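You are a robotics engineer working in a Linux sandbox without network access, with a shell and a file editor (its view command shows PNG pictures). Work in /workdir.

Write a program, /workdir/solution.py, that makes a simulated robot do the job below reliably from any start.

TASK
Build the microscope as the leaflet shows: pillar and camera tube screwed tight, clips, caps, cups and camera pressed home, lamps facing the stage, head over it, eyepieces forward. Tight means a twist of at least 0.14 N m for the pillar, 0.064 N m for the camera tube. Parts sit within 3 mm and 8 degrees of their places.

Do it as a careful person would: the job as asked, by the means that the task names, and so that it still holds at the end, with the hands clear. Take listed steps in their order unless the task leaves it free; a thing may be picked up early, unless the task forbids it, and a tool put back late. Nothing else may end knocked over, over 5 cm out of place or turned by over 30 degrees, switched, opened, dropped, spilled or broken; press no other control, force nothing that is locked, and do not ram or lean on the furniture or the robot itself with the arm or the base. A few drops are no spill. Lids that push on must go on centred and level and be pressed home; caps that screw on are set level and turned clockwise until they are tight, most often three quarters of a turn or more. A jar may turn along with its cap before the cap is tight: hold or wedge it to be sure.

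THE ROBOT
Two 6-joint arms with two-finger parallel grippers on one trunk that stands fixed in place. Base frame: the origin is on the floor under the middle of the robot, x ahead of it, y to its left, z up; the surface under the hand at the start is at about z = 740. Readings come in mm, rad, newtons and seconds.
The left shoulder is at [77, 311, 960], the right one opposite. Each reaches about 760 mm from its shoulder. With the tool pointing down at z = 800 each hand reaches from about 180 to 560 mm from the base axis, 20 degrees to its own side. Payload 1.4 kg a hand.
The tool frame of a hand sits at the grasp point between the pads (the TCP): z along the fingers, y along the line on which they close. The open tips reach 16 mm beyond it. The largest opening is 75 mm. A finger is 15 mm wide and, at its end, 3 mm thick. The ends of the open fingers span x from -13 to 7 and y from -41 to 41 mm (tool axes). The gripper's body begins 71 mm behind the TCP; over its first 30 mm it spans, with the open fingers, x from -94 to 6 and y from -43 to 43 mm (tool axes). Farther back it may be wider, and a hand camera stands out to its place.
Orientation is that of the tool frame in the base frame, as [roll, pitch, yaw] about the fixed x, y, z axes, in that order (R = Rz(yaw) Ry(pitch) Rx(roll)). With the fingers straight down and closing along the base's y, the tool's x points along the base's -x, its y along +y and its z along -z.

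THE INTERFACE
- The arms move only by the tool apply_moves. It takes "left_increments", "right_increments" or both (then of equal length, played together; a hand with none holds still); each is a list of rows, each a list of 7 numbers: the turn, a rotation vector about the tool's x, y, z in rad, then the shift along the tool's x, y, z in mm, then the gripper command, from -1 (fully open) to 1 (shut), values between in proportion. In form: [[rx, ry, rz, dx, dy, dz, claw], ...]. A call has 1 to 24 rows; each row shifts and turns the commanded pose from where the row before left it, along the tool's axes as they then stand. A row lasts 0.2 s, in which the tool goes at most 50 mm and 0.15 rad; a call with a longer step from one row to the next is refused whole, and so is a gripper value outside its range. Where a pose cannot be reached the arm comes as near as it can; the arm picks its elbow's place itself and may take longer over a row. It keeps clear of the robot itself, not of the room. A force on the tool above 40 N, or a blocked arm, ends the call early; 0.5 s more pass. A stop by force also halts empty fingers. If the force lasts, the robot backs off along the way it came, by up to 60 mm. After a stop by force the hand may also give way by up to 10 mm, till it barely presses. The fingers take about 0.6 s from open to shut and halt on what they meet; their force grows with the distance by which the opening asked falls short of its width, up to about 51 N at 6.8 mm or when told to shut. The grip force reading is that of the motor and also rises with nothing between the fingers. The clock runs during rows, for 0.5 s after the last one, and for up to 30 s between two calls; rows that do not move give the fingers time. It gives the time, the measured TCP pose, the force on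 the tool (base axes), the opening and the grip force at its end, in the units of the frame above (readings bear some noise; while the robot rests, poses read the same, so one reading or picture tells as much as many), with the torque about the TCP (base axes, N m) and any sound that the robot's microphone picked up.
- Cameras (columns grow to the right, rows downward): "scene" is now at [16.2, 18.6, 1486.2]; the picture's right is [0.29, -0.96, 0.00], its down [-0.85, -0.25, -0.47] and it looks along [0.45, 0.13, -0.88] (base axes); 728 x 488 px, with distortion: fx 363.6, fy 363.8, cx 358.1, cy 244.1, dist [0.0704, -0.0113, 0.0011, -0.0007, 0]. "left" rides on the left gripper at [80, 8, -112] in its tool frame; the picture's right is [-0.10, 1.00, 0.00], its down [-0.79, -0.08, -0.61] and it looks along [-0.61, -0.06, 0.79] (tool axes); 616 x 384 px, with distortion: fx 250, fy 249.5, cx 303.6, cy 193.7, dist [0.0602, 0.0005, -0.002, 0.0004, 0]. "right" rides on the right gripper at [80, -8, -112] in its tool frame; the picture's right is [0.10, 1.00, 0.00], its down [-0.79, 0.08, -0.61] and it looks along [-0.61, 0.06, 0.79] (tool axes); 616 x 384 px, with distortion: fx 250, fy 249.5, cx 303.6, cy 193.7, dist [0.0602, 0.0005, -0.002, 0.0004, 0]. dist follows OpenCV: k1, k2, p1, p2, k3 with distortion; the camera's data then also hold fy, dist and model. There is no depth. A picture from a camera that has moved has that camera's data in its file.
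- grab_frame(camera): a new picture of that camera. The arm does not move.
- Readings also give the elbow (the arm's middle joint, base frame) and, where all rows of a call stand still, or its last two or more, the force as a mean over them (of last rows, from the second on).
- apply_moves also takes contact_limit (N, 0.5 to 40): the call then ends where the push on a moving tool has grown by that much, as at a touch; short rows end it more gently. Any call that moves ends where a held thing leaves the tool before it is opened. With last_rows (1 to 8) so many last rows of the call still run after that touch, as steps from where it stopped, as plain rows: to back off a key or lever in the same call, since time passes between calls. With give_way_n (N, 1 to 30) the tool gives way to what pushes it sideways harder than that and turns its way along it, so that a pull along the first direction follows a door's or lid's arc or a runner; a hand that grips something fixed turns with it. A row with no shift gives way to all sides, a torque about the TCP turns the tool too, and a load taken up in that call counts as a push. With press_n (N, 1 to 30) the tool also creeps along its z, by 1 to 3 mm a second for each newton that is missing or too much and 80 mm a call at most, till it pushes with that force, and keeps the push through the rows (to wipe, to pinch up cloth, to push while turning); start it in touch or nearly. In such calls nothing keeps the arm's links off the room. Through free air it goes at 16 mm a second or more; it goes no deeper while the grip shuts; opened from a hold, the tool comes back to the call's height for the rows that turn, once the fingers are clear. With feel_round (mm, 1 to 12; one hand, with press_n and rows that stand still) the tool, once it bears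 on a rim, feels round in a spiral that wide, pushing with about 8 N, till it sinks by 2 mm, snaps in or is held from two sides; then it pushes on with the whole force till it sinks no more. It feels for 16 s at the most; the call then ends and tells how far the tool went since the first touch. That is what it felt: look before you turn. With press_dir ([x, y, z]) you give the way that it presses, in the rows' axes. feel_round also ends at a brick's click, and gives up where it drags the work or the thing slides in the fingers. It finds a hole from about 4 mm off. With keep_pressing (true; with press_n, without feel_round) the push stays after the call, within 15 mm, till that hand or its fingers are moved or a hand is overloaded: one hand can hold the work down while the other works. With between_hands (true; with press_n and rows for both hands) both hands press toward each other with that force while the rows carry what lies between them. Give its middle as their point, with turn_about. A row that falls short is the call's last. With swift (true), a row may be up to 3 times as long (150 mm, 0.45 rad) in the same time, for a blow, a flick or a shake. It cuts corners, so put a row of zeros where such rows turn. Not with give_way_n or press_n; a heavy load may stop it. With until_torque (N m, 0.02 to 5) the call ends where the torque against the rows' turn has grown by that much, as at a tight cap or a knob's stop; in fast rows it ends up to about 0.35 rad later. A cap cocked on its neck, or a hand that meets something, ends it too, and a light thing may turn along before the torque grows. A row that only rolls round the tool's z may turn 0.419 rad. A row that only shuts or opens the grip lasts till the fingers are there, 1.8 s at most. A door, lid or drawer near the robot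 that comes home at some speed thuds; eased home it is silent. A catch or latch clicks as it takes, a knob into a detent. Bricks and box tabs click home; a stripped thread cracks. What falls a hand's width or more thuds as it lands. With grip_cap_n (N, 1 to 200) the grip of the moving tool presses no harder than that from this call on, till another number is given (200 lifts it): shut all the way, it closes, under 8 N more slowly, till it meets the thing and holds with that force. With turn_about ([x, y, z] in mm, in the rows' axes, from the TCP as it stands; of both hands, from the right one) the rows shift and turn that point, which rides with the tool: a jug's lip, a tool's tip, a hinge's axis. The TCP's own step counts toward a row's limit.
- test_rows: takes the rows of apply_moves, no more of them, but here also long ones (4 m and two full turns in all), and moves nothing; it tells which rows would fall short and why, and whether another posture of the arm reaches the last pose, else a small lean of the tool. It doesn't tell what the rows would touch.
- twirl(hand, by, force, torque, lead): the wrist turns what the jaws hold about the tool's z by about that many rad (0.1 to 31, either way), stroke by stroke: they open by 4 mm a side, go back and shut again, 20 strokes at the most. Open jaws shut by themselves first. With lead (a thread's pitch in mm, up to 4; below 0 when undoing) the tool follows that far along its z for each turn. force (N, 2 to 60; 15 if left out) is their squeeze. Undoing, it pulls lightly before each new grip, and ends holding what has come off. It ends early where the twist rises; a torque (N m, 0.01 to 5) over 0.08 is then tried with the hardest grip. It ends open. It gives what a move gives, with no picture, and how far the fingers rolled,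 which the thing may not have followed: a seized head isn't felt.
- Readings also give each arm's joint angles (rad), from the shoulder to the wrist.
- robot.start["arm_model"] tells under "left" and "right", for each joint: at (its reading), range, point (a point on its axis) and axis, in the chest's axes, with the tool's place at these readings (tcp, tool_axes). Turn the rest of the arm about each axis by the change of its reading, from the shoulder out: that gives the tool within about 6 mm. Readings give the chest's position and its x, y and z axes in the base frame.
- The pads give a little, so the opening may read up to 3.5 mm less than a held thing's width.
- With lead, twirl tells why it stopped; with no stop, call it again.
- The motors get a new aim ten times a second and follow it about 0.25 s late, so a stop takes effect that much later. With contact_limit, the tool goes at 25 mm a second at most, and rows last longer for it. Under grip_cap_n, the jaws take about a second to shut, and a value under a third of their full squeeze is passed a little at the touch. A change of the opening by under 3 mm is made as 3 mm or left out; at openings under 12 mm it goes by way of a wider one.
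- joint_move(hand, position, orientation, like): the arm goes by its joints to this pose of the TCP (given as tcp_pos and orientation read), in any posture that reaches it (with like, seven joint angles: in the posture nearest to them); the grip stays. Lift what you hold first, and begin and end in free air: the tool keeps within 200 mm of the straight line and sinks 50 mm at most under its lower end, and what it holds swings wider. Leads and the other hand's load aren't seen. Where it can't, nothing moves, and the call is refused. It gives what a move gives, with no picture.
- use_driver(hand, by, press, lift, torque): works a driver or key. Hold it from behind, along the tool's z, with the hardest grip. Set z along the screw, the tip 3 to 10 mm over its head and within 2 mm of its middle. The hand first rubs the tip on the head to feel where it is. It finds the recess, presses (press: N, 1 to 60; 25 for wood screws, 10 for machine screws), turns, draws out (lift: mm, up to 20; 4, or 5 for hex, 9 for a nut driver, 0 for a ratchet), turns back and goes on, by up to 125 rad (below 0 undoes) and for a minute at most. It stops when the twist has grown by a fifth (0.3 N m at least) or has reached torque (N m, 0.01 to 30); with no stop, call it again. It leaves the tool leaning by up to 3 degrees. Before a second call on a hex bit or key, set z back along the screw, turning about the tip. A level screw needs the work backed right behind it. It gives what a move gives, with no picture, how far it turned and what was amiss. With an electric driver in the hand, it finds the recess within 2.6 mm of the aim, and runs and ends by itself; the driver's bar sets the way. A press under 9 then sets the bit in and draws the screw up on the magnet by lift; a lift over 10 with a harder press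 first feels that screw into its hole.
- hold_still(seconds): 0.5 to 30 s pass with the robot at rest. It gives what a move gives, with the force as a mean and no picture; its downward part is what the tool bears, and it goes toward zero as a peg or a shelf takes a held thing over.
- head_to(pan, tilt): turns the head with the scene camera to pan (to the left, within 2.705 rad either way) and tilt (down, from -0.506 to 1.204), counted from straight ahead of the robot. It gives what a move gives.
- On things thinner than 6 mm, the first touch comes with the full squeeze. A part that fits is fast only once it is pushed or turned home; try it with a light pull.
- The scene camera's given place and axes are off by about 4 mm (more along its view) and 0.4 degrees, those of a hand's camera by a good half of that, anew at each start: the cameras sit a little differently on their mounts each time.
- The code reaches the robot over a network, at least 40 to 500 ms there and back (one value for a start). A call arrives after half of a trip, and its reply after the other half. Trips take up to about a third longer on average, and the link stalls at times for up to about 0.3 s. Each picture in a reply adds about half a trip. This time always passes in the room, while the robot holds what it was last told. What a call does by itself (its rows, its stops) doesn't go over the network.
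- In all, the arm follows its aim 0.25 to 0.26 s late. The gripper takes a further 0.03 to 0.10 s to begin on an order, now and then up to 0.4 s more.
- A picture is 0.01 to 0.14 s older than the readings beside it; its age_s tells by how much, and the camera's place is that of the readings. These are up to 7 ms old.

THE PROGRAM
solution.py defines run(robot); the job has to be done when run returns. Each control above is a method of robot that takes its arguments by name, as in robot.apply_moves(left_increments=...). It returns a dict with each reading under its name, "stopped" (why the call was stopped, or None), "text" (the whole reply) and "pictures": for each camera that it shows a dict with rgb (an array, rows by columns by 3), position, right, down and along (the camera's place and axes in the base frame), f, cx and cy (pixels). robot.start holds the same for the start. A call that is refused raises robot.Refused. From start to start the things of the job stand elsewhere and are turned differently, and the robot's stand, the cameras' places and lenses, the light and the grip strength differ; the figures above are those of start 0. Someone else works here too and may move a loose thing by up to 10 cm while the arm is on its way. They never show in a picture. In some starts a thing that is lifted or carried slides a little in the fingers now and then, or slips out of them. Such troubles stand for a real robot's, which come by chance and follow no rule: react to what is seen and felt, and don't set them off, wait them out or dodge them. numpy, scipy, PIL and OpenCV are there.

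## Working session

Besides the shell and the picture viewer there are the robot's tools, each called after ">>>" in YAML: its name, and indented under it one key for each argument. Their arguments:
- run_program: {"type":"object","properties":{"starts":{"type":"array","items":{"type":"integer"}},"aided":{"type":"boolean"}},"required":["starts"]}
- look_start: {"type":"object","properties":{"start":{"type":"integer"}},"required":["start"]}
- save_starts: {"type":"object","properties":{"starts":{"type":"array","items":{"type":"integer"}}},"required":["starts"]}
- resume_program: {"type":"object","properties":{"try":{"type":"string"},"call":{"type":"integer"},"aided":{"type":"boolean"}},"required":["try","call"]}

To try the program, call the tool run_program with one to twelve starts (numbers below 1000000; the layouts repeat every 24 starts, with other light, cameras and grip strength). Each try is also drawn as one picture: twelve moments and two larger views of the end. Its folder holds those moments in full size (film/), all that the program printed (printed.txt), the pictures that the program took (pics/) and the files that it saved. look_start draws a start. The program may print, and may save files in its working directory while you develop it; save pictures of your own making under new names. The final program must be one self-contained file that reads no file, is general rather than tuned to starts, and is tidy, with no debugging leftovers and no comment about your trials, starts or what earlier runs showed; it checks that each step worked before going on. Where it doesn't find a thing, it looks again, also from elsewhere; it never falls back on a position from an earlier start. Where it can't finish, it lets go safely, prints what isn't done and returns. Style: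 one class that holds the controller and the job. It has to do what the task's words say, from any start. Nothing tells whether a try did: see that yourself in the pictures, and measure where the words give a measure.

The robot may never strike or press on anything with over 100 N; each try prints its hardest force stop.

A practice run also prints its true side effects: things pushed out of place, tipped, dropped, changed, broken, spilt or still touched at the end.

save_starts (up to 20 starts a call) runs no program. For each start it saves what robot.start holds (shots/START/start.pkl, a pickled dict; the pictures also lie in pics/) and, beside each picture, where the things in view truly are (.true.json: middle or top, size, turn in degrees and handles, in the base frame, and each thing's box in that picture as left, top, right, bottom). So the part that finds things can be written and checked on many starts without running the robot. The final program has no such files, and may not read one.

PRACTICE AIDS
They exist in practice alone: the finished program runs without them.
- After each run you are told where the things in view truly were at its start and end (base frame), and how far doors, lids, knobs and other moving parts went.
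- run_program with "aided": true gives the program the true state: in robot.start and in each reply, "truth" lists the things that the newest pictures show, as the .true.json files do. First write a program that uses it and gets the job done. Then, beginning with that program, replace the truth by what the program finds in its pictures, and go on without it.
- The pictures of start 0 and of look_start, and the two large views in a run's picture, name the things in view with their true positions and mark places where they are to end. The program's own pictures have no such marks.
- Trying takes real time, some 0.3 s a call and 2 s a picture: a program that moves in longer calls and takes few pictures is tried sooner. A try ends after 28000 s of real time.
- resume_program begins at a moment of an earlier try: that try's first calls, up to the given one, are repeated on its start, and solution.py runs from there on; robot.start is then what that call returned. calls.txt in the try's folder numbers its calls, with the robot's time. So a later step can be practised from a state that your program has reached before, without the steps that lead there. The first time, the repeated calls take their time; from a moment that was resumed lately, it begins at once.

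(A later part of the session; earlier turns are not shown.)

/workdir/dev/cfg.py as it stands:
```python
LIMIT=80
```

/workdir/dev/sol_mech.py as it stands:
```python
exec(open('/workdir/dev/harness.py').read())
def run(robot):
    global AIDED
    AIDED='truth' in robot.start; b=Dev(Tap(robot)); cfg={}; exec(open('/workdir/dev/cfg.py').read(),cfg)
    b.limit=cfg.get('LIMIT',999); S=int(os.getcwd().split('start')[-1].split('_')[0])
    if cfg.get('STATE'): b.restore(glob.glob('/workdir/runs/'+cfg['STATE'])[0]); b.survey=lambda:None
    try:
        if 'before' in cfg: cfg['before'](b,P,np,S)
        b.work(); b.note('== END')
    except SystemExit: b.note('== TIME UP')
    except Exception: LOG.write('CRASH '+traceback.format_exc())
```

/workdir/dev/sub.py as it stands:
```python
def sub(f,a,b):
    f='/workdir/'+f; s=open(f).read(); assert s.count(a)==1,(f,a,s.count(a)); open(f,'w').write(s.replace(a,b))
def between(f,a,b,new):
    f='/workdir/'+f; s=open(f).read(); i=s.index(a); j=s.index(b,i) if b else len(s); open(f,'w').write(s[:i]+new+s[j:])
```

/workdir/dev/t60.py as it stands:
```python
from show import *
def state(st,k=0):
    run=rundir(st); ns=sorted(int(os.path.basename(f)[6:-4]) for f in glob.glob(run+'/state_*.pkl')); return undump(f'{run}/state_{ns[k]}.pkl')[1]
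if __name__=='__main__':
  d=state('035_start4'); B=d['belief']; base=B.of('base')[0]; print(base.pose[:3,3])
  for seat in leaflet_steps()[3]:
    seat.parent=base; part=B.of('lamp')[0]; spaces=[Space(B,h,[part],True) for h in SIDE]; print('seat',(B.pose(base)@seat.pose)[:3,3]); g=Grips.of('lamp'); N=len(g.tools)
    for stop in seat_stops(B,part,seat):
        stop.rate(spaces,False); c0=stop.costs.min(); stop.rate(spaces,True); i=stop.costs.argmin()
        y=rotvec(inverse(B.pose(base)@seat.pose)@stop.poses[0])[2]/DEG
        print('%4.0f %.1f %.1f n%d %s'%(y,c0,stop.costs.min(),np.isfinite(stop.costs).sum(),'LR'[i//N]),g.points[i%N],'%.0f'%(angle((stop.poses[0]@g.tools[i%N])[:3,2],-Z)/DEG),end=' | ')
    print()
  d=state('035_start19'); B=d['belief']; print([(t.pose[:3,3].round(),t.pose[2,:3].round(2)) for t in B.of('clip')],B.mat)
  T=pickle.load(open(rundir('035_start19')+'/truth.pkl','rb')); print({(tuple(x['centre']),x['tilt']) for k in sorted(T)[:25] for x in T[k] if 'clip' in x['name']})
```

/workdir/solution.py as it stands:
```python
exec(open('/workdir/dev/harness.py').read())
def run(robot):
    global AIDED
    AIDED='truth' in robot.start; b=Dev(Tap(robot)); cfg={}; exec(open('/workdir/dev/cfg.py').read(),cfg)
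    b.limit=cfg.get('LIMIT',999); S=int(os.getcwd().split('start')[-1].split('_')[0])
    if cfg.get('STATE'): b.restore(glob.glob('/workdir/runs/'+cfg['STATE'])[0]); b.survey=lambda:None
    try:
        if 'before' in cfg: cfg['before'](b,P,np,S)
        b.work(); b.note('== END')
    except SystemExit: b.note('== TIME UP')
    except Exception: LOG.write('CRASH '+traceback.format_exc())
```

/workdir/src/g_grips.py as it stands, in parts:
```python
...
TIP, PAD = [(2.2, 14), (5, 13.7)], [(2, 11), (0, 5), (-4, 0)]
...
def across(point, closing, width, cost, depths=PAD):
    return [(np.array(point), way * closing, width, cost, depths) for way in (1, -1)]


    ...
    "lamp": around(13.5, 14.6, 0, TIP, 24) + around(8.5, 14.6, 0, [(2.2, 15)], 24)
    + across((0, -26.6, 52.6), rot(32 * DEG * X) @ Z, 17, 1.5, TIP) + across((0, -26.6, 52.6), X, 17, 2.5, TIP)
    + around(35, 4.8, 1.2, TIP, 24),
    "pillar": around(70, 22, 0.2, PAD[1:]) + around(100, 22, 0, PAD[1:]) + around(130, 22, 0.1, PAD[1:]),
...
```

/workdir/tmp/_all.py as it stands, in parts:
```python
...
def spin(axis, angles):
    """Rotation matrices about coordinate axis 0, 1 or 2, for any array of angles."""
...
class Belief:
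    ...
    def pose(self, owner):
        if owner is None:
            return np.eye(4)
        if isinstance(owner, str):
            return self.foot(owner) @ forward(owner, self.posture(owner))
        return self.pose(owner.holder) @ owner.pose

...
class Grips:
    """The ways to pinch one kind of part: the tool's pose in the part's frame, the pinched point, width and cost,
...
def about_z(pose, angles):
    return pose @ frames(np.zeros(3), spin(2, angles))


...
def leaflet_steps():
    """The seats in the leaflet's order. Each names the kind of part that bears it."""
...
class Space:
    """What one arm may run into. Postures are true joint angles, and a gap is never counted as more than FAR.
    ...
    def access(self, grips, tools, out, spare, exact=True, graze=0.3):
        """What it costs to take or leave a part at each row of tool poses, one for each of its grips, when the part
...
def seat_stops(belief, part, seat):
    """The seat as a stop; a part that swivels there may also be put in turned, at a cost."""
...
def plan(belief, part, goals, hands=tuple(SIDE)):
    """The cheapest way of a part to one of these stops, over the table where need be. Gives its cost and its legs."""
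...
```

```bash
cd /workdir/dev; cat > t64.py <<'EOF'
from t60 import *
for st in ('035_start4','035_start23'):
  d=state(st); B=d['belief']; base=B.of('base')[0]
  seat=leaflet_steps()[3][0]; seat.parent=base; part=B.of('lamp')[0]; g=Grips.of('lamp'); pose=B.pose(base)@seat.pose; t0=time.time()
  poses=about_z(pose,np.arange(-24,25)*STEP)
  costs=np.hstack([Space(B,h,[part],True).access(g,poses[:,None]@g.tools,np.zeros(3),np.minimum(g.spares,8)) for h in SIDE])
  print(len(g.tools),'%.1fs'%(time.time()-t0),np.maximum(costs[1:],costs[:-1]).min(1).round(1))
  t0=time.time(); c,legs=plan(B,part,seat_stops(B,part,seat)); print('plan %.1fs'%(time.time()-t0))
EOF
python t64.py
```

```text
3760 0.5s [3.8 3.7 3.8 3.7 3.8 3.7 3.2 3.2 2.8 2.5 2.3 2.5 3.  3.3 3.8 4.2 3.8 4.5 5.4 inf 4.8 4.4 3.8 3.5 3.4 3.4 3.6 4.1 4.8 6.9 5.7 5.5 4.8 4.2 4.6 4.3 5.  4.2 3.8 3.8 inf inf 3.3 3.6 3.2 3.4 3.8 3.7]
plan 2.9s
3760 5.9s [0.6 0.6 0.6 0.6 0.6 0.7 0.6 0.6 0.6 0.6 0.6 0.6 0.6 0.6 0.6 0.6 0.6 0.6 0.6 0.6 0.6 0.6 0.6 0.6 0.6 0.6 0.6 0.6 0.6 0.6 0.6 0.6 0.6 0.6 0.6 0.6 0.6 0.6 0.6 0.6 0.6 0.6 0.6 0.6 0.6 0.6 0.6 0.6]
plan 2.8s
```

```bash
cd /workdir/dev; python - <<'EOF'
from sub import *
sub('src/g_grips.py','''    + across((0, -26.6, 52.6), rot(32 * DEG * X) @ Z, 17, 1.5, TIP) + across((0, -26.6, 52.6), X, 17, 2.5, TIP)
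''','''    + [h for i in range(6) for h in across((0, -26.6, 52.6), spin(0, 32 * DEG) @ spin(1, 30 * DEG * i) @ Z, 17, 2.5 if i else 1.5, TIP)]
''')
EOF
python t64.py | head -2; S4=$(ls ../runs/035_start4/state_* | xargs -n1 basename | sed 's/state_//;s/.pkl//' | sort -n | head -1); SAY=TROUBLE,stroke,plan timeout 400 python mock.py 035_start4 $S4 2>&1 | grep "lamp\|calls" | sed -E 's/np.float64//g; s/([0-9]\.[0-9])[0-9]+/\1/g' | cut -c1-140 | uniq -c -f1 | tail -20
```

```text
4296 0.8s [3.8 3.7 3.8 3.7 3.8 3.7 3.2 3.2 2.8 2.5 2.3 2.5 3.  3.3 3.2 3.2 3.2 3.2 3.3 3.3 3.3 3.3 3.3 3.3 3.4 3.4 3.6 3.3 3.4 3.3 3.4 3.4 3.4 3.2 3.4 3.4 3.5 3.7 3.6 3.6 3.8 3.9 3.3 3.6 3.2 3.4 3.8 3.7]
plan 3.9s
      1 180 plan lamp 11.4 [('left', (67.9))]
      1 203 stroke lamp right [-150.0    0.  ] 0.3 70.1 [  0.  -26.6  52.6]
      1 219 stroke lamp left [-99.9   0.  ] 0.5 70.1 [ -0.  -26.6  52.6]
      1 234 stroke lamp left [-49.9   0.  ] 0.7 63.0 [ -0.  -26.6  52.6]
      1 245 stroke lamp left [-14.2   0.  ] 1.0 59.9 [  0.  -26.6  52.6]
      1 255 plan lamp 11.5 [('left', (46.1)), ('right', (86.0))]
      1 273 plan lamp 7.4 [('right', (86.0))]
      1 300 stroke lamp left [74.9  0.  ] 1.0 52.5 [ 0.  -0.  13.5]
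      1 calls 830 cpu 63.7
```

```bash
cd /workdir; : > tmp/crashes; cp dev/sol_mech.py solution.py; rm -rf bak/src_0340; cp -r src bak/src_0340
```

```text
(no output)
```

>>> run_program:
  starts: [0,1,2,3,6,7,8,12,13,16,17,18]
  aided: true

```text
start 0: the program ran to its end; ended at 3859 s after 2029 calls; force stops 0; side effects: ms head is still touched; picture: runs/036_start0/film.png
truly, at the start (base frame, mm): microscope base middle [455.0, 130.0, 760.0], turned -91.0 degrees; blue filter middle [314.0, 537.0, 755.0], turned -90.0 degrees; stage plate middle [314.0, 457.0, 756.0], turned -90.0 degrees; spot lamp middle [461.0, 598.0, 748.0], turned 132.0 degrees; spot lamp middle [235.0, 143.0, 748.0], turned -15.0 degrees; spacer sleeve middle [605.0, 297.0, 775.0], turned -25.0 degrees; focus arm middle [490.0, 438.0, 763.0], turned -2.0 degrees; microscope head middle [485.0, -49.0, 809.0], turned 69.0 degrees; eyepiece middle [302.0, 34.0, 763.0], turned 71.0 degrees; eyepiece middle [384.0, -10.0, 763.0], turned -113.0 degrees; stage clip middle [406.0, 409.0, 745.0], turned 124.0 degrees; stage clip middle [226.0, 595.0, 745.0], turned 94.0 degrees; pillar middle [528.0, -152.0, 824.0], turned -92.0 degrees; pillar cap middle [332.0, -241.0, 748.0], turned 20.0 degrees; camera tube middle [488.0, -306.0, 755.0], turned -148.0 degrees; microscope camera middle [364.0, -180.0, 758.0], turned 8.0 degrees
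truly, at the end (base frame, mm): microscope base middle [455.0, 130.0, 760.0], turned -91.0 degrees; stage plate middle [426.0, 131.0, 761.0], turned -85.0 degrees; spot lamp middle [466.0, 80.0, 787.0], turned -144.0 degrees; spot lamp middle [468.0, 181.0, 787.0], turned -37.0 degrees; focus arm middle [472.0, 132.0, 862.0], turned -93.0 degrees; microscope head middle [407.0, 135.0, 884.0], turned -91.0 degrees; eyepiece middle [367.0, 164.0, 941.0], turned 118.0 degrees; eyepiece middle [365.0, 108.0, 941.0], turned -98.0 degrees; stage clip middle [462.0, 92.0, 764.0], turned -11.0 degrees; stage clip middle [460.0, 168.0, 765.0], turned -159.0 degrees; camera tube middle [433.0, 134.0, 937.0], turned -86.0 degrees; microscope camera middle [433.0, 134.0, 969.0], turned 93.0 degrees; eye cup middle [353.0, 164.0, 963.0], turned 165.0 degrees; eye cup middle [352.0, 108.0, 963.0], turned 134.0 degrees; grey parts board middle [520.0, -81.0, 761.0], turned -92.0 degrees; grey parts board middle [314.0, 425.0, 750.0], turned -90.0 degrees

start 1: the program ran to its end; ended at 3104 s after 1634 calls; force stops 0; side effects: none; picture: runs/036_start1/film.png
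truly, at the start (base frame, mm): microscope base middle [477.0, 32.0, 760.0], turned -85.0 degrees; blue filter middle [314.0, 437.0, 755.0], turned -90.0 degrees; stage plate middle [314.0, 357.0, 756.0], turned -90.0 degrees; spot lamp middle [406.0, 304.0, 749.0], turned -136.0 degrees; spot lamp middle [217.0, 173.0, 748.0], turned -2.0 degrees; spacer sleeve middle [581.0, 160.0, 775.0], turned 168.0 degrees; focus arm middle [528.0, 301.0, 763.0], turned -126.0 degrees; microscope head middle [501.0, -168.0, 811.0], turned -90.0 degrees; eyepiece middle [292.0, -184.0, 763.0], turned 124.0 degrees; eyepiece middle [290.0, 53.0, 763.0], turned -174.0 degrees; stage clip middle [501.0, 416.0, 745.0], turned -33.0 degrees; stage clip middle [365.0, 263.0, 750.0], turned -153.0 degrees; pillar middle [519.0, -268.0, 824.0], turned -90.0 degrees; pillar cap middle [379.0, -164.0, 748.0], turned -174.0 degrees; camera tube middle [307.0, -98.0, 755.0], turned 133.0 degrees; microscope camera middle [370.0, -222.0, 758.0], turned 128.0 degrees
truly, at the end (base frame, mm): microscope base middle [478.0, 32.0, 760.0], turned -86.0 degrees; stage plate middle [447.0, 30.0, 761.0], turned -71.0 degrees; spot lamp middle [493.0, -17.0, 787.0], turned -139.0 degrees; spot lamp middle [485.0, 83.0, 787.0], turned -32.0 degrees; spacer sleeve middle [553.0, 38.0, 805.0], turned 153.0 degrees; focus arm middle [494.0, 34.0, 862.0], turned -86.0 degrees; microscope head middle [429.0, 29.0, 884.0], turned -86.0 degrees; eyepiece middle [390.0, -1.0, 941.0], turned 132.0 degrees; eyepiece middle [386.0, 54.0, 941.0], turned 170.0 degrees; stage clip middle [473.0, 10.0, 766.0], turned -85.0 degrees; stage clip middle [501.0, 47.0, 764.0], turned 63.0 degrees; pillar middle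 [552.0, 38.0, 849.0], turned -97.0 degrees; pillar cap middle [552.0, 38.0, 929.0], turned -145.0 degrees; camera tube middle [455.0, 31.0, 937.0], turned -86.0 degrees; microscope camera middle [455.0, 31.0, 969.0], turned -167.0 degrees; eye cup middle [373.0, 54.0, 963.0], turned -85.0 degrees
Not done: the clip on the base: no hand can turn the clip.

start 2: the program ran to its end; ended at 3154 s after 1675 calls; force stops 1, the hardest at 40 N; side effects: none; picture: runs/036_start2/film.png
truly, at the start (base frame, mm): microscope base middle [466.0, -17.0, 760.0], turned -88.0 degrees; blue filter middle [320.0, 414.0, 755.0], turned -90.0 degrees; stage plate middle [321.0, 334.0, 756.0], turned -90.0 degrees; spot lamp middle [223.0, -128.0, 748.0], turned -19.0 degrees; spot lamp middle [309.0, -157.0, 748.0], turned 99.0 degrees; spacer sleeve middle [517.0, 431.0, 775.0], turned 87.0 degrees; focus arm middle [532.0, 207.0, 763.0], turned -79.0 degrees; microscope head middle [490.0, -205.0, 811.0], turned -90.0 degrees; eyepiece middle [604.0, -189.0, 763.0], turned -4.0 degrees; eyepiece middle [293.0, -393.0, 763.0], turned 63.0 degrees; stage clip middle [456.0, 127.0, 745.0], turned 54.0 degrees; stage clip middle [301.0, -40.0, 745.0], turned 16.0 degrees; pillar middle [509.0, -305.0, 824.0], turned -90.0 degrees; pillar cap middle [404.0, -330.0, 748.0], turned -79.0 degrees; camera tube middle [295.0, 98.0, 755.0], turned -19.0 degrees; microscope camera middle [483.0, -410.0, 758.0], turned 177.0 degrees
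truly, at the end (base frame, mm): microscope base middle [466.0, -17.0, 760.0], turned -88.0 degrees; stage plate middle [436.0, -17.0, 761.0], turned 156.0 degrees; spot lamp middle [476.0, 34.0, 787.0], turned -36.0 degrees; spacer sleeve middle [541.0, -14.0, 805.0], turned 35.0 degrees; focus arm middle [483.0, -15.0, 862.0], turned -89.0 degrees; microscope head middle [417.0, -16.0, 884.0], turned -88.0 degrees; eyepiece middle [376.0, -45.0, 941.0], turned 54.0 degrees; eyepiece middle [375.0, 11.0, 940.0], turned -49.0 degrees; stage clip middle [461.0, -39.0, 764.0], turned -88.0 degrees; stage clip middle [460.0, 6.0, 764.0], turned -92.0 degrees; pillar middle [541.0, -14.0, 849.0], turned -98.0 degrees; pillar cap middle [541.0, -14.0, 929.0], turned 19.0 degrees; camera tube middle [443.0, -15.0, 937.0], turned -79.0 degrees; microscope camera middle [442.0, -15.0, 969.0], turned -176.0 degrees; eye cup middle [363.0, -46.0, 963.0], turned -55.0 degrees; eye cup middle [361.0, 10.0, 963.0], turned -171.0 degrees
The microscope is built.

start 3: the program ran to its end; ended at 3815 s after 1947 calls; force stops 0; side effects: ms lamp0 is still touched; picture: runs/036_start3/film.png
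truly, at the start (base frame, mm): microscope base middle [447.0, 43.0, 760.0], turned -95.0 degrees; blue filter middle [244.0, 420.0, 755.0], turned -90.0 degrees; stage plate middle [244.0, 340.0, 756.0], turned -90.0 degrees; spot lamp middle [389.0, 436.0, 748.0], turned -122.0 degrees; spot lamp middle [359.0, 533.0, 748.0], turned 126.0 degrees; spacer sleeve middle [400.0, 189.0, 775.0], turned -53.0 degrees; focus arm middle [563.0, 384.0, 763.0], turned 86.0 degrees; microscope head middle [496.0, -118.0, 807.0], turned -93.0 degrees; eyepiece middle [286.0, 103.0, 763.0], turned 55.0 degrees; eyepiece middle [338.0, -98.0, 763.0], turned -156.0 degrees; stage clip middle [301.0, 441.0, 750.0], turned 96.0 degrees; stage clip middle [209.0, 43.0, 745.0], turned 143.0 degrees; pillar middle [459.0, -255.0, 824.0], turned -90.0 degrees; pillar cap middle [334.0, -265.0, 748.0], turned 80.0 degrees; camera tube middle [268.0, -235.0, 755.0], turned -104.0 degrees; microscope camera middle [293.0, -328.0, 758.0], turned 115.0 degrees
truly, at the end (base frame, mm): microscope base middle [448.0, 43.0, 760.0], turned -95.0 degrees; stage plate middle [417.0, 46.0, 761.0], turned 68.0 degrees; spot lamp middle [455.0, -8.0, 787.0], turned -151.0 degrees; spot lamp middle [464.0, 92.0, 787.0], turned -41.0 degrees; spacer sleeve middle [522.0, 36.0, 805.0], turned -1.0 degrees; focus arm middle [464.0, 43.0, 862.0], turned -97.0 degrees; microscope head middle [399.0, 49.0, 884.0], turned -96.0 degrees; eyepiece middle [361.0, 81.0, 940.0], turned 63.0 degrees; eyepiece middle [355.0, 25.0, 940.0], turned 135.0 degrees; stage clip middle [457.0, 80.0, 765.0], turned -173.0 degrees; stage clip middle [457.0, 36.0, 765.0], turned 177.0 degrees; pillar middle [522.0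, 36.0, 849.0], turned -117.0 degrees; pillar cap middle [522.0, 36.0, 929.0], turned 178.0 degrees; camera tube middle [425.0, 46.0, 937.0], turned -100.0 degrees; microscope camera middle [424.0, 46.0, 969.0], turned -94.0 degrees; eye cup middle [347.0, 82.0, 963.0], turned -24.0 degrees

start 6: the program ran to its end; ended at 3795 s after 2060 calls; force stops 0; side effects: none; picture: runs/036_start6/film.png
truly, at the start (base frame, mm): microscope base middle [530.0, 34.0, 760.0], turned -87.0 degrees; blue filter middle [351.0, 464.0, 755.0], turned -89.0 degrees; stage plate middle [352.0, 384.0, 756.0], turned -89.0 degrees; spot lamp middle [293.0, 359.0, 753.0], turned -35.0 degrees; spot lamp middle [391.0, 325.0, 753.0], turned 31.0 degrees; spacer sleeve middle [491.0, 430.0, 775.0], turned -63.0 degrees; focus arm middle [595.0, 259.0, 763.0], turned -19.0 degrees; microscope head middle [738.0, -299.0, 772.0], turned 82.0 degrees; eyepiece middle [298.0, 131.0, 763.0], turned 10.0 degrees; eyepiece middle [375.0, 106.0, 763.0], turned 137.0 degrees; stage clip middle [314.0, 21.0, 745.0], turned 131.0 degrees; stage clip middle [394.0, 471.0, 750.0], turned 9.0 degrees; pillar middle [566.0, -295.0, 824.0], turned -99.0 degrees; pillar cap middle [454.0, -111.0, 748.0], turned 34.0 degrees; camera tube middle [374.0, -318.0, 755.0], turned 108.0 degrees; microscope camera middle [351.0, -110.0, 758.0], turned 165.0 degrees
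truly, at the end (base frame, mm): microscope base middle [531.0, 35.0, 760.0], turned -87.0 degrees; stage plate middle [501.0, 33.0, 761.0], turned 163.0 degrees; spot lamp middle [540.0, 85.0, 787.0], turned -31.0 degrees; spot lamp middle [545.0, -15.0, 787.0], turned -143.0 degrees; focus arm middle [547.0, 35.0, 862.0], turned -87.0 degrees; microscope head middle [482.0, 32.0, 884.0], turned -87.0 degrees; eyepiece middle [443.0, 2.0, 940.0], turned 22.0 degrees; eyepiece middle [440.0, 58.0, 941.0], turned 115.0 degrees; stage clip middle [523.0, 56.0, 764.0], turned -86.0 degrees; stage clip middle [526.0, 12.0, 765.0], turned -87.0 degrees; pillar middle [605.0, 39.0, 849.0], turned -78.0 degrees; camera tube middle [508.0, 33.0, 937.0], turned -72.0 degrees; microscope camera middle [508.0, 33.0, 969.0], turned -161.0 degrees; eye cup middle [426.0, 57.0, 963.0], turned 93.0 degrees; eye cup middle [429.0, 1.0, 963.0], turned 106.0 degrees
Not done: the cap on the pillar: no hand reaches the cap and its seat.

start 7: the program ran to its end; ended at 3518 s after 1949 calls; force stops 0; side effects: none; picture: runs/036_start7/film.png
truly, at the start (base frame, mm): microscope base middle [488.0, -11.0, 760.0], turned -92.0 degrees; blue filter middle [364.0, 387.0, 755.0], turned -90.0 degrees; stage plate middle [364.0, 307.0, 756.0], turned -90.0 degrees; spot lamp middle [287.0, 174.0, 751.0], turned 68.0 degrees; spot lamp middle [318.0, 113.0, 748.0], turned 97.0 degrees; spacer sleeve middle [312.0, 472.0, 775.0], turned 138.0 degrees; focus arm middle [605.0, 235.0, 763.0], turned 44.0 degrees; microscope head middle [637.0, -248.0, 772.0], turned 27.0 degrees; eyepiece middle [534.0, 118.0, 763.0], turned 149.0 degrees; eyepiece middle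 [336.0, -474.0, 763.0], turned -11.0 degrees; stage clip middle [338.0, 236.0, 750.0], turned 33.0 degrees; stage clip middle [270.0, 289.0, 745.0], turned 92.0 degrees; pillar middle [547.0, -322.0, 824.0], turned -91.0 degrees; pillar cap middle [301.0, -248.0, 748.0], turned -12.0 degrees; camera tube middle [400.0, -183.0, 755.0], turned -161.0 degrees; microscope camera middle [348.0, -384.0, 758.0], turned -133.0 degrees
truly, at the end (base frame, mm): microscope base middle [489.0, -11.0, 760.0], turned -92.0 degrees; stage plate middle [458.0, -10.0, 761.0], turned 178.0 degrees; spot lamp middle [498.0, -62.0, 787.0], turned -144.0 degrees; spot lamp middle [502.0, 39.0, 787.0], turned -41.0 degrees; spacer sleeve middle [563.0, -14.0, 805.0], turned 25.0 degrees; focus arm middle [505.0, -11.0, 862.0], turned -93.0 degrees; microscope head middle [440.0, -9.0, 884.0], turned -91.0 degrees; eyepiece middle [398.0, -36.0, 940.0], turned 179.0 degrees; eyepiece middle [400.0, 20.0, 940.0], turned 114.0 degrees; stage clip middle [485.0, 18.0, 765.0], turned -116.0 degrees; pillar middle [563.0, -14.0, 849.0], turned -25.0 degrees; pillar cap middle [563.0, -14.0, 929.0], turned 37.0 degrees; camera tube middle [466.0, -9.0, 937.0], turned -83.0 degrees; microscope camera middle [465.0, -9.0, 969.0], turned 179.0 degrees; eye cup middle [386.0, 21.0, 963.0], turned 40.0 degrees; eye cup middle [385.0, -35.0, 963.0], turned -138.0 degrees
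Not done: the clip on the base: no hand can turn the clip.

start 8: the program ran to its end; ended at 4104 s after 2286 calls; force stops 0; side effects: ms camera is still touched; picture: runs/036_start8/film.png
truly, at the start (base frame, mm): microscope base middle [531.0, 135.0, 760.0], turned -88.0 degrees; blue filter middle [397.0, 552.0, 755.0], turned -89.0 degrees; stage plate middle [399.0, 472.0, 756.0], turned -89.0 degrees; spot lamp middle [321.0, 405.0, 751.0], turned 40.0 degrees; spot lamp middle [571.0, 284.0, 748.0], turned -81.0 degrees; spacer sleeve middle [521.0, 570.0, 775.0], turned 151.0 degrees; focus arm middle [711.0, 498.0, 763.0], turned 107.0 degrees; microscope head middle [812.0, -232.0, 802.0], turned 95.0 degrees; eyepiece middle [367.0, -182.0, 763.0], turned 166.0 degrees; eyepiece middle [455.0, -252.0, 763.0], turned -47.0 degrees; stage clip middle [488.0, 498.0, 745.0], turned 38.0 degrees; stage clip middle [322.0, 518.0, 748.0], turned -165.0 degrees; pillar middle [572.0, -189.0, 824.0], turned -95.0 degrees; pillar cap middle [718.0, -132.0, 748.0], turned 89.0 degrees; camera tube middle [352.0, 103.0, 755.0], turned 127.0 degrees; microscope camera middle [435.0, -61.0, 758.0], turned -89.0 degrees
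truly, at the end (base frame, mm): microscope base middle [532.0, 135.0, 760.0], turned -88.0 degrees; stage plate middle [501.0, 133.0, 761.0], turned 178.0 degrees; spot lamp middle [542.0, 185.0, 787.0], turned -32.0 degrees; spot lamp middle [545.0, 85.0, 787.0], turned -144.0 degrees; focus arm middle [549.0, 130.0, 862.0], turned -83.0 degrees; microscope head middle [484.0, 122.0, 884.0], turned -82.0 degrees; eyepiece middle [440.0, 144.0, 940.0], turned -38.0 degrees; eyepiece middle [447.0, 88.0, 941.0], turned -59.0 degrees; stage clip middle [556.0, 162.0, 765.0], turned 107.0 degrees; stage clip middle [526.0, 115.0, 765.0], turned -96.0 degrees; camera tube middle [510.0, 126.0, 937.0], turned 103.0 degrees; microscope camera middle [510.0, 126.0, 969.0], turned 10.0 degrees; eye cup middle [434.0, 87.0, 963.0], turned -120.0 degrees; eye cup middle [426.0, 142.0, 963.0], turned 123.0 degrees; grey parts board middle [567.0, -119.0, 761.0], turned -95.0 degrees; leaflet middle [827.0, 164.0, 873.0], turned -86.0 degrees

start 12: the program ran to its end; ended at 3562 s after 1900 calls; force stops 0; side effects: none; picture: runs/036_start12/film.png
truly, at the start (base frame, mm): microscope base middle [471.0, 103.0, 760.0], turned -82.0 degrees; blue filter middle [347.0, 522.0, 755.0], turned -84.0 degrees; stage plate middle [356.0, 442.0, 756.0], turned -84.0 degrees; spot lamp middle [665.0, 212.0, 748.0], turned 174.0 degrees; spot lamp middle [547.0, 453.0, 748.0], turned 4.0 degrees; spacer sleeve middle [562.0, 531.0, 775.0], turned -131.0 degrees; focus arm middle [553.0, 331.0, 763.0], turned 62.0 degrees; microscope head middle [372.0, -115.0, 802.0], turned -63.0 degrees; eyepiece middle [300.0, 81.0, 763.0], turned -103.0 degrees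; eyepiece middle [339.0, -276.0, 763.0], turned 143.0 degrees; stage clip middle [338.0, 330.0, 750.0], turned 84.0 degrees; stage clip middle [683.0, 407.0, 745.0], turned -81.0 degrees; pillar middle [533.0, -204.0, 824.0], turned -93.0 degrees; pillar cap middle [414.0, -220.0, 748.0], turned 124.0 degrees; camera tube middle [420.0, -295.0, 755.0], turned -111.0 degrees; microscope camera middle [663.0, -21.0, 758.0], turned 29.0 degrees
truly, at the end (base frame, mm): microscope base middle [472.0, 103.0, 760.0], turned -82.0 degrees; stage plate middle [441.0, 98.0, 761.0], turned 164.0 degrees; spot lamp middle [489.0, 54.0, 787.0], turned -134.0 degrees; spot lamp middle [476.0, 154.0, 787.0], turned -30.0 degrees; spacer sleeve middle [546.0, 113.0, 805.0], turned 176.0 degrees; focus arm middle [488.0, 106.0, 862.0], turned -83.0 degrees; microscope head middle [423.0, 97.0, 884.0], turned -82.0 degrees; eyepiece middle [379.0, 119.0, 940.0], turned -116.0 degrees; eyepiece middle [387.0, 64.0, 941.0], turned 155.0 degrees; stage clip middle [468.0, 81.0, 765.0], turned -87.0 degrees; stage clip middle [463.0, 123.0, 765.0], turned -78.0 degrees; pillar middle [546.0, 113.0, 849.0], turned -108.0 degrees; pillar cap middle [546.0, 113.0, 929.0], turned 94.0 degrees; camera tube middle [449.0, 101.0, 937.0], turned -86.0 degrees; microscope camera middle [448.0, 101.0, 969.0], turned 11.0 degrees; eye cup middle [365.0, 117.0, 963.0], turned 10.0 degrees
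The microscope is built.

start 13: the program ran to its end; ended at 3815 s after 2126 calls; force stops 0; side effects: none; picture: runs/036_start13/film.png
truly, at the start (base frame, mm): microscope base middle [598.0, 166.0, 760.0], turned 12.0 degrees; blue filter middle [348.0, 499.0, 755.0], turned -88.0 degrees; stage plate middle [351.0, 419.0, 756.0], turned -88.0 degrees; spot lamp middle [433.0, 241.0, 748.0], turned -178.0 degrees; spot lamp middle [286.0, 164.0, 748.0], turned 154.0 degrees; spacer sleeve middle [578.0, 574.0, 775.0], turned -99.0 degrees; focus arm middle [601.0, 453.0, 763.0], turned 100.0 degrees; microscope head middle [474.0, -204.0, 802.0], turned 89.0 degrees; eyepiece middle [329.0, -68.0, 763.0], turned 86.0 degrees; eyepiece middle [432.0, 121.0, 763.0], turned 26.0 degrees; stage clip middle [471.0, 362.0, 745.0], turned 141.0 degrees; stage clip middle [464.0, 565.0, 745.0], turned -137.0 degrees; pillar middle [559.0, -155.0, 824.0], turned -90.0 degrees; pillar cap middle [375.0, 89.0, 748.0], turned 124.0 degrees; camera tube middle [625.0, -230.0, 755.0], turned 175.0 degrees; microscope camera middle [731.0, -164.0, 758.0], turned 161.0 degrees
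truly, at the end (base frame, mm): microscope base middle [599.0, 166.0, 760.0], turned 12.0 degrees; stage plate middle [605.0, 137.0, 761.0], turned -69.0 degrees; spot lamp middle [547.0, 167.0, 787.0], turned 68.0 degrees; spot lamp middle [644.0, 185.0, 790.0], turned -44.0 degrees; spacer sleeve middle [583.0, 239.0, 805.0], turned -164.0 degrees; focus arm middle [597.0, 182.0, 862.0], turned 13.0 degrees; microscope head middle [610.0, 118.0, 884.0], turned 12.0 degrees; eyepiece middle [592.0, 72.0, 941.0], turned 31.0 degrees; eyepiece middle [646.0, 84.0, 940.0], turned 30.0 degrees; stage clip middle [582.0, 156.0, 765.0], turned 24.0 degrees; stage clip middle [634.0, 185.0, 764.0], turned 109.0 degrees; pillar middle [583.0, 239.0, 849.0], turned -6.0 degrees; pillar cap middle [583.0, 239.0, 929.0], turned 99.0 degrees; camera tube middle [605.0, 144.0, 937.0], turned 165.0 degrees; microscope camera middle [605.0, 143.0, 969.0], turned -80.0 degrees; eye cup middle [594.0, 59.0, 963.0], turned 99.0 degrees
Not done: the clip on the base: no hand can press the clip home.
Not done: the clip on the base: no hand can turn the clip.
Not done: the lamp on the base: no hand can turn the lamp.

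start 16: the program ran to its end; ended at 3346 s after 1710 calls; force stops 0; side effects: none; picture: runs/036_start16/film.png
truly, at the start (base frame, mm): microscope base middle [539.0, 66.0, 760.0], turned -86.0 degrees; blue filter middle [454.0, 473.0, 755.0], turned -92.0 degrees; stage plate middle [450.0, 393.0, 756.0], turned -92.0 degrees; spot lamp middle [507.0, 503.0, 751.0], turned -123.0 degrees; spot lamp middle [610.0, 516.0, 748.0], turned 167.0 degrees; spacer sleeve middle [614.0, 459.0, 775.0], turned -40.0 degrees; focus arm middle [627.0, 220.0, 763.0], turned -93.0 degrees; microscope head middle [745.0, -190.0, 782.0], turned -136.0 degrees; eyepiece middle [418.0, -112.0, 763.0], turned -21.0 degrees; eyepiece middle [516.0, -378.0, 763.0], turned -91.0 degrees; stage clip middle [421.0, 323.0, 750.0], turned -121.0 degrees; stage clip middle [444.0, 513.0, 748.0], turned 53.0 degrees; pillar middle [629.0, -249.0, 824.0], turned -91.0 degrees; pillar cap middle [516.0, -433.0, 748.0], turned 121.0 degrees; camera tube middle [369.0, -248.0, 755.0], turned -172.0 degrees; microscope camera middle [374.0, -9.0, 758.0], turned 10.0 degrees
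truly, at the end (base frame, mm): microscope base middle [539.0, 66.0, 760.0], turned -86.0 degrees; stage plate middle [509.0, 64.0, 761.0], turned -175.0 degrees; spot lamp middle [547.0, 116.0, 787.0], turned -30.0 degrees; spot lamp middle [555.0, 17.0, 787.0], turned -142.0 degrees; spacer sleeve middle [614.0, 71.0, 805.0], turned -37.0 degrees; focus arm middle [555.0, 71.0, 862.0], turned -90.0 degrees; microscope head middle [490.0, 72.0, 884.0], turned -91.0 degrees; eyepiece middle [450.0, 101.0, 940.0], turned 69.0 degrees; eyepiece middle [449.0, 45.0, 941.0], turned 12.0 degrees; stage clip middle [564.0, 90.0, 764.0], turned 93.0 degrees; stage clip middle [445.0, 521.0, 747.0], turned 62.0 degrees; pillar middle [614.0, 71.0, 849.0], turned -74.0 degrees; pillar cap middle [614.0, 71.0, 929.0], turned 167.0 degrees; camera tube middle [516.0, 72.0, 937.0], turned -108.0 degrees; microscope camera middle [516.0, 73.0, 969.0], turned 87.0 degrees; eye cup middle [436.0, 46.0, 963.0], turned 61.0 degrees

start 17: the program ran to its end; ended at 3265 s after 1487 calls; force stops 0; side effects: none; picture: runs/036_start17/film.png
truly, at the start (base frame, mm): microscope base middle [498.0, 157.0, 760.0], turned -90.0 degrees; blue filter middle [372.0, 527.0, 755.0], turned -87.0 degrees; stage plate middle [376.0, 447.0, 756.0], turned -87.0 degrees; spot lamp middle [391.0, 300.0, 753.0], turned 178.0 degrees; spot lamp middle [340.0, 617.0, 748.0], turned -57.0 degrees; spacer sleeve middle [541.0, 570.0, 775.0], turned -96.0 degrees; focus arm middle [629.0, 364.0, 763.0], turned 166.0 degrees; microscope head middle [409.0, -5.0, 802.0], turned 74.0 degrees; eyepiece middle [401.0, -184.0, 763.0], turned -155.0 degrees; eyepiece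 middle [346.0, -232.0, 763.0], turned 32.0 degrees; stage clip middle [623.0, 607.0, 745.0], turned 17.0 degrees; stage clip middle [335.0, 167.0, 745.0], turned 49.0 degrees; pillar middle [558.0, -134.0, 824.0], turned -89.0 degrees; pillar cap middle [684.0, -165.0, 748.0], turned -152.0 degrees; camera tube middle [380.0, -121.0, 755.0], turned 16.0 degrees; microscope camera middle [536.0, -236.0, 758.0], turned 23.0 degrees
truly, at the end (base frame, mm): microscope base middle [498.0, 157.0, 760.0], turned -90.0 degrees; stage plate middle [468.0, 156.0, 761.0], turned -69.0 degrees; spot lamp middle [510.0, 207.0, 787.0], turned -34.0 degrees; spot lamp middle [510.0, 107.0, 787.0], turned -146.0 degrees; spacer sleeve middle [573.0, 157.0, 805.0], turned -162.0 degrees; focus arm middle [515.0, 163.0, 862.0], turned -97.0 degrees; microscope head middle [450.0, 173.0, 884.0], turned -101.0 degrees; eyepiece middle [416.0, 208.0, 940.0], turned -67.0 degrees; eyepiece middle [405.0, 153.0, 941.0], turned 123.0 degrees; stage clip middle [709.0, 614.0, 745.0], turned 133.0 degrees; stage clip middle [505.0, 195.0, 765.0], turned -170.0 degrees; pillar middle [573.0, 157.0, 849.0], turned -103.0 degrees; pillar cap middle [573.0, 157.0, 929.0], turned 15.0 degrees; camera tube middle [476.0, 168.0, 937.0], turned -107.0 degrees; microscope camera middle [476.0, 168.0, 969.0], turned 87.0 degrees; eye cup middle [403.0, 211.0, 963.0], turned 7.0 degrees

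start 18: the program ran to its end; ended at 3543 s after 1899 calls; force stops 0; side effects: ms head is still touched; ms cup0 is still touched; picture: runs/036_start18/film.png
truly, at the start (base frame, mm): microscope base middle [538.0, 134.0, 760.0], turned -88.0 degrees; blue filter middle [383.0, 575.0, 755.0], turned -92.0 degrees; stage plate middle [380.0, 495.0, 756.0], turned -92.0 degrees; spot lamp middle [317.0, -12.0, 748.0], turned -38.0 degrees; spot lamp middle [522.0, 459.0, 748.0], turned -118.0 degrees; spacer sleeve middle [565.0, 560.0, 775.0], turned -60.0 degrees; focus arm middle [652.0, 470.0, 763.0], turned 85.0 degrees; microscope head middle [461.0, -146.0, 807.0], turned 108.0 degrees; eyepiece middle [462.0, -308.0, 763.0], turned -169.0 degrees; eyepiece middle [410.0, -271.0, 763.0], turned -166.0 degrees; stage clip middle [445.0, 424.0, 749.0], turned -54.0 degrees; stage clip middle [296.0, 262.0, 745.0], turned -88.0 degrees; pillar middle [542.0, -173.0, 824.0], turned -80.0 degrees; pillar cap middle [664.0, -61.0, 748.0], turned 87.0 degrees; camera tube middle [506.0, 317.0, 755.0], turned 139.0 degrees; microscope camera middle [328.0, -177.0, 758.0], turned -35.0 degrees
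truly, at the end (base frame, mm): microscope base middle [539.0, 134.0, 760.0], turned -88.0 degrees; stage plate middle [509.0, 133.0, 761.0], turned -99.0 degrees; spot lamp middle [553.0, 85.0, 787.0], turned -144.0 degrees; spacer sleeve middle [614.0, 137.0, 805.0], turned -124.0 degrees; focus arm middle [555.0, 132.0, 862.0], turned -85.0 degrees; microscope head middle [491.0, 124.0, 884.0], turned -81.0 degrees; eyepiece middle [455.0, 90.0, 941.0], turned -85.0 degrees; eyepiece middle [446.0, 146.0, 940.0], turned -46.0 degrees; stage clip middle [534.0, 112.0, 764.0], turned -89.0 degrees; pillar middle [614.0, 137.0, 849.0], turned -23.0 degrees; pillar cap middle [614.0, 137.0, 929.0], turned -179.0 degrees; camera tube middle [516.0, 129.0, 937.0], turned 108.0 degrees; microscope camera middle [516.0, 129.0, 969.0], turned 8.0 degrees; eye cup middle [442.0, 90.0, 969.0], turned 168.0 degrees; eye cup middle [757.0, -213.0, 747.0], turned 102.0 degrees; grey parts board middle [519.0, -106.0, 761.0], turned -80.0 degrees
```

```bash
cd /workdir; ls; ls src; wc -l src/*.py; cat dev/cfg.py; grep -c TROUBLE runs/036_start*/log.txt
```

```text
bak
dev
pics
runs
shots
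solution.py
src
start0
tmp
a_geometry.py
b_shapes.py
c_parts.py
d_picture.py
e_kinematics.py
f_belief.py
g_grips.py
h_space.py
i_finder.py
k_control.py
l_seeing.py
m_job.py
   105 src/a_geometry.py
   185 src/b_shapes.py
    95 src/c_parts.py
   190 src/d_picture.py
   131 src/e_kinematics.py
   247 src/f_belief.py
   155 src/g_grips.py
   345 src/h_space.py
   336 src/i_finder.py
   271 src/k_control.py
   243 src/l_seeing.py
   642 src/m_job.py
  2945 total
LIMIT=80
runs/036_start0/log.txt:14
runs/036_start1/log.txt:16
runs/036_start12/log.txt:6
runs/036_start13/log.txt:42
runs/036_start16/log.txt:14
runs/036_start17/log.txt:10
runs/036_start18/log.txt:3
runs/036_start2/log.txt:3
runs/036_start3/log.txt:31
runs/036_start6/log.txt:12
runs/036_start7/log.txt:23
runs/036_start8/log.txt:30
```

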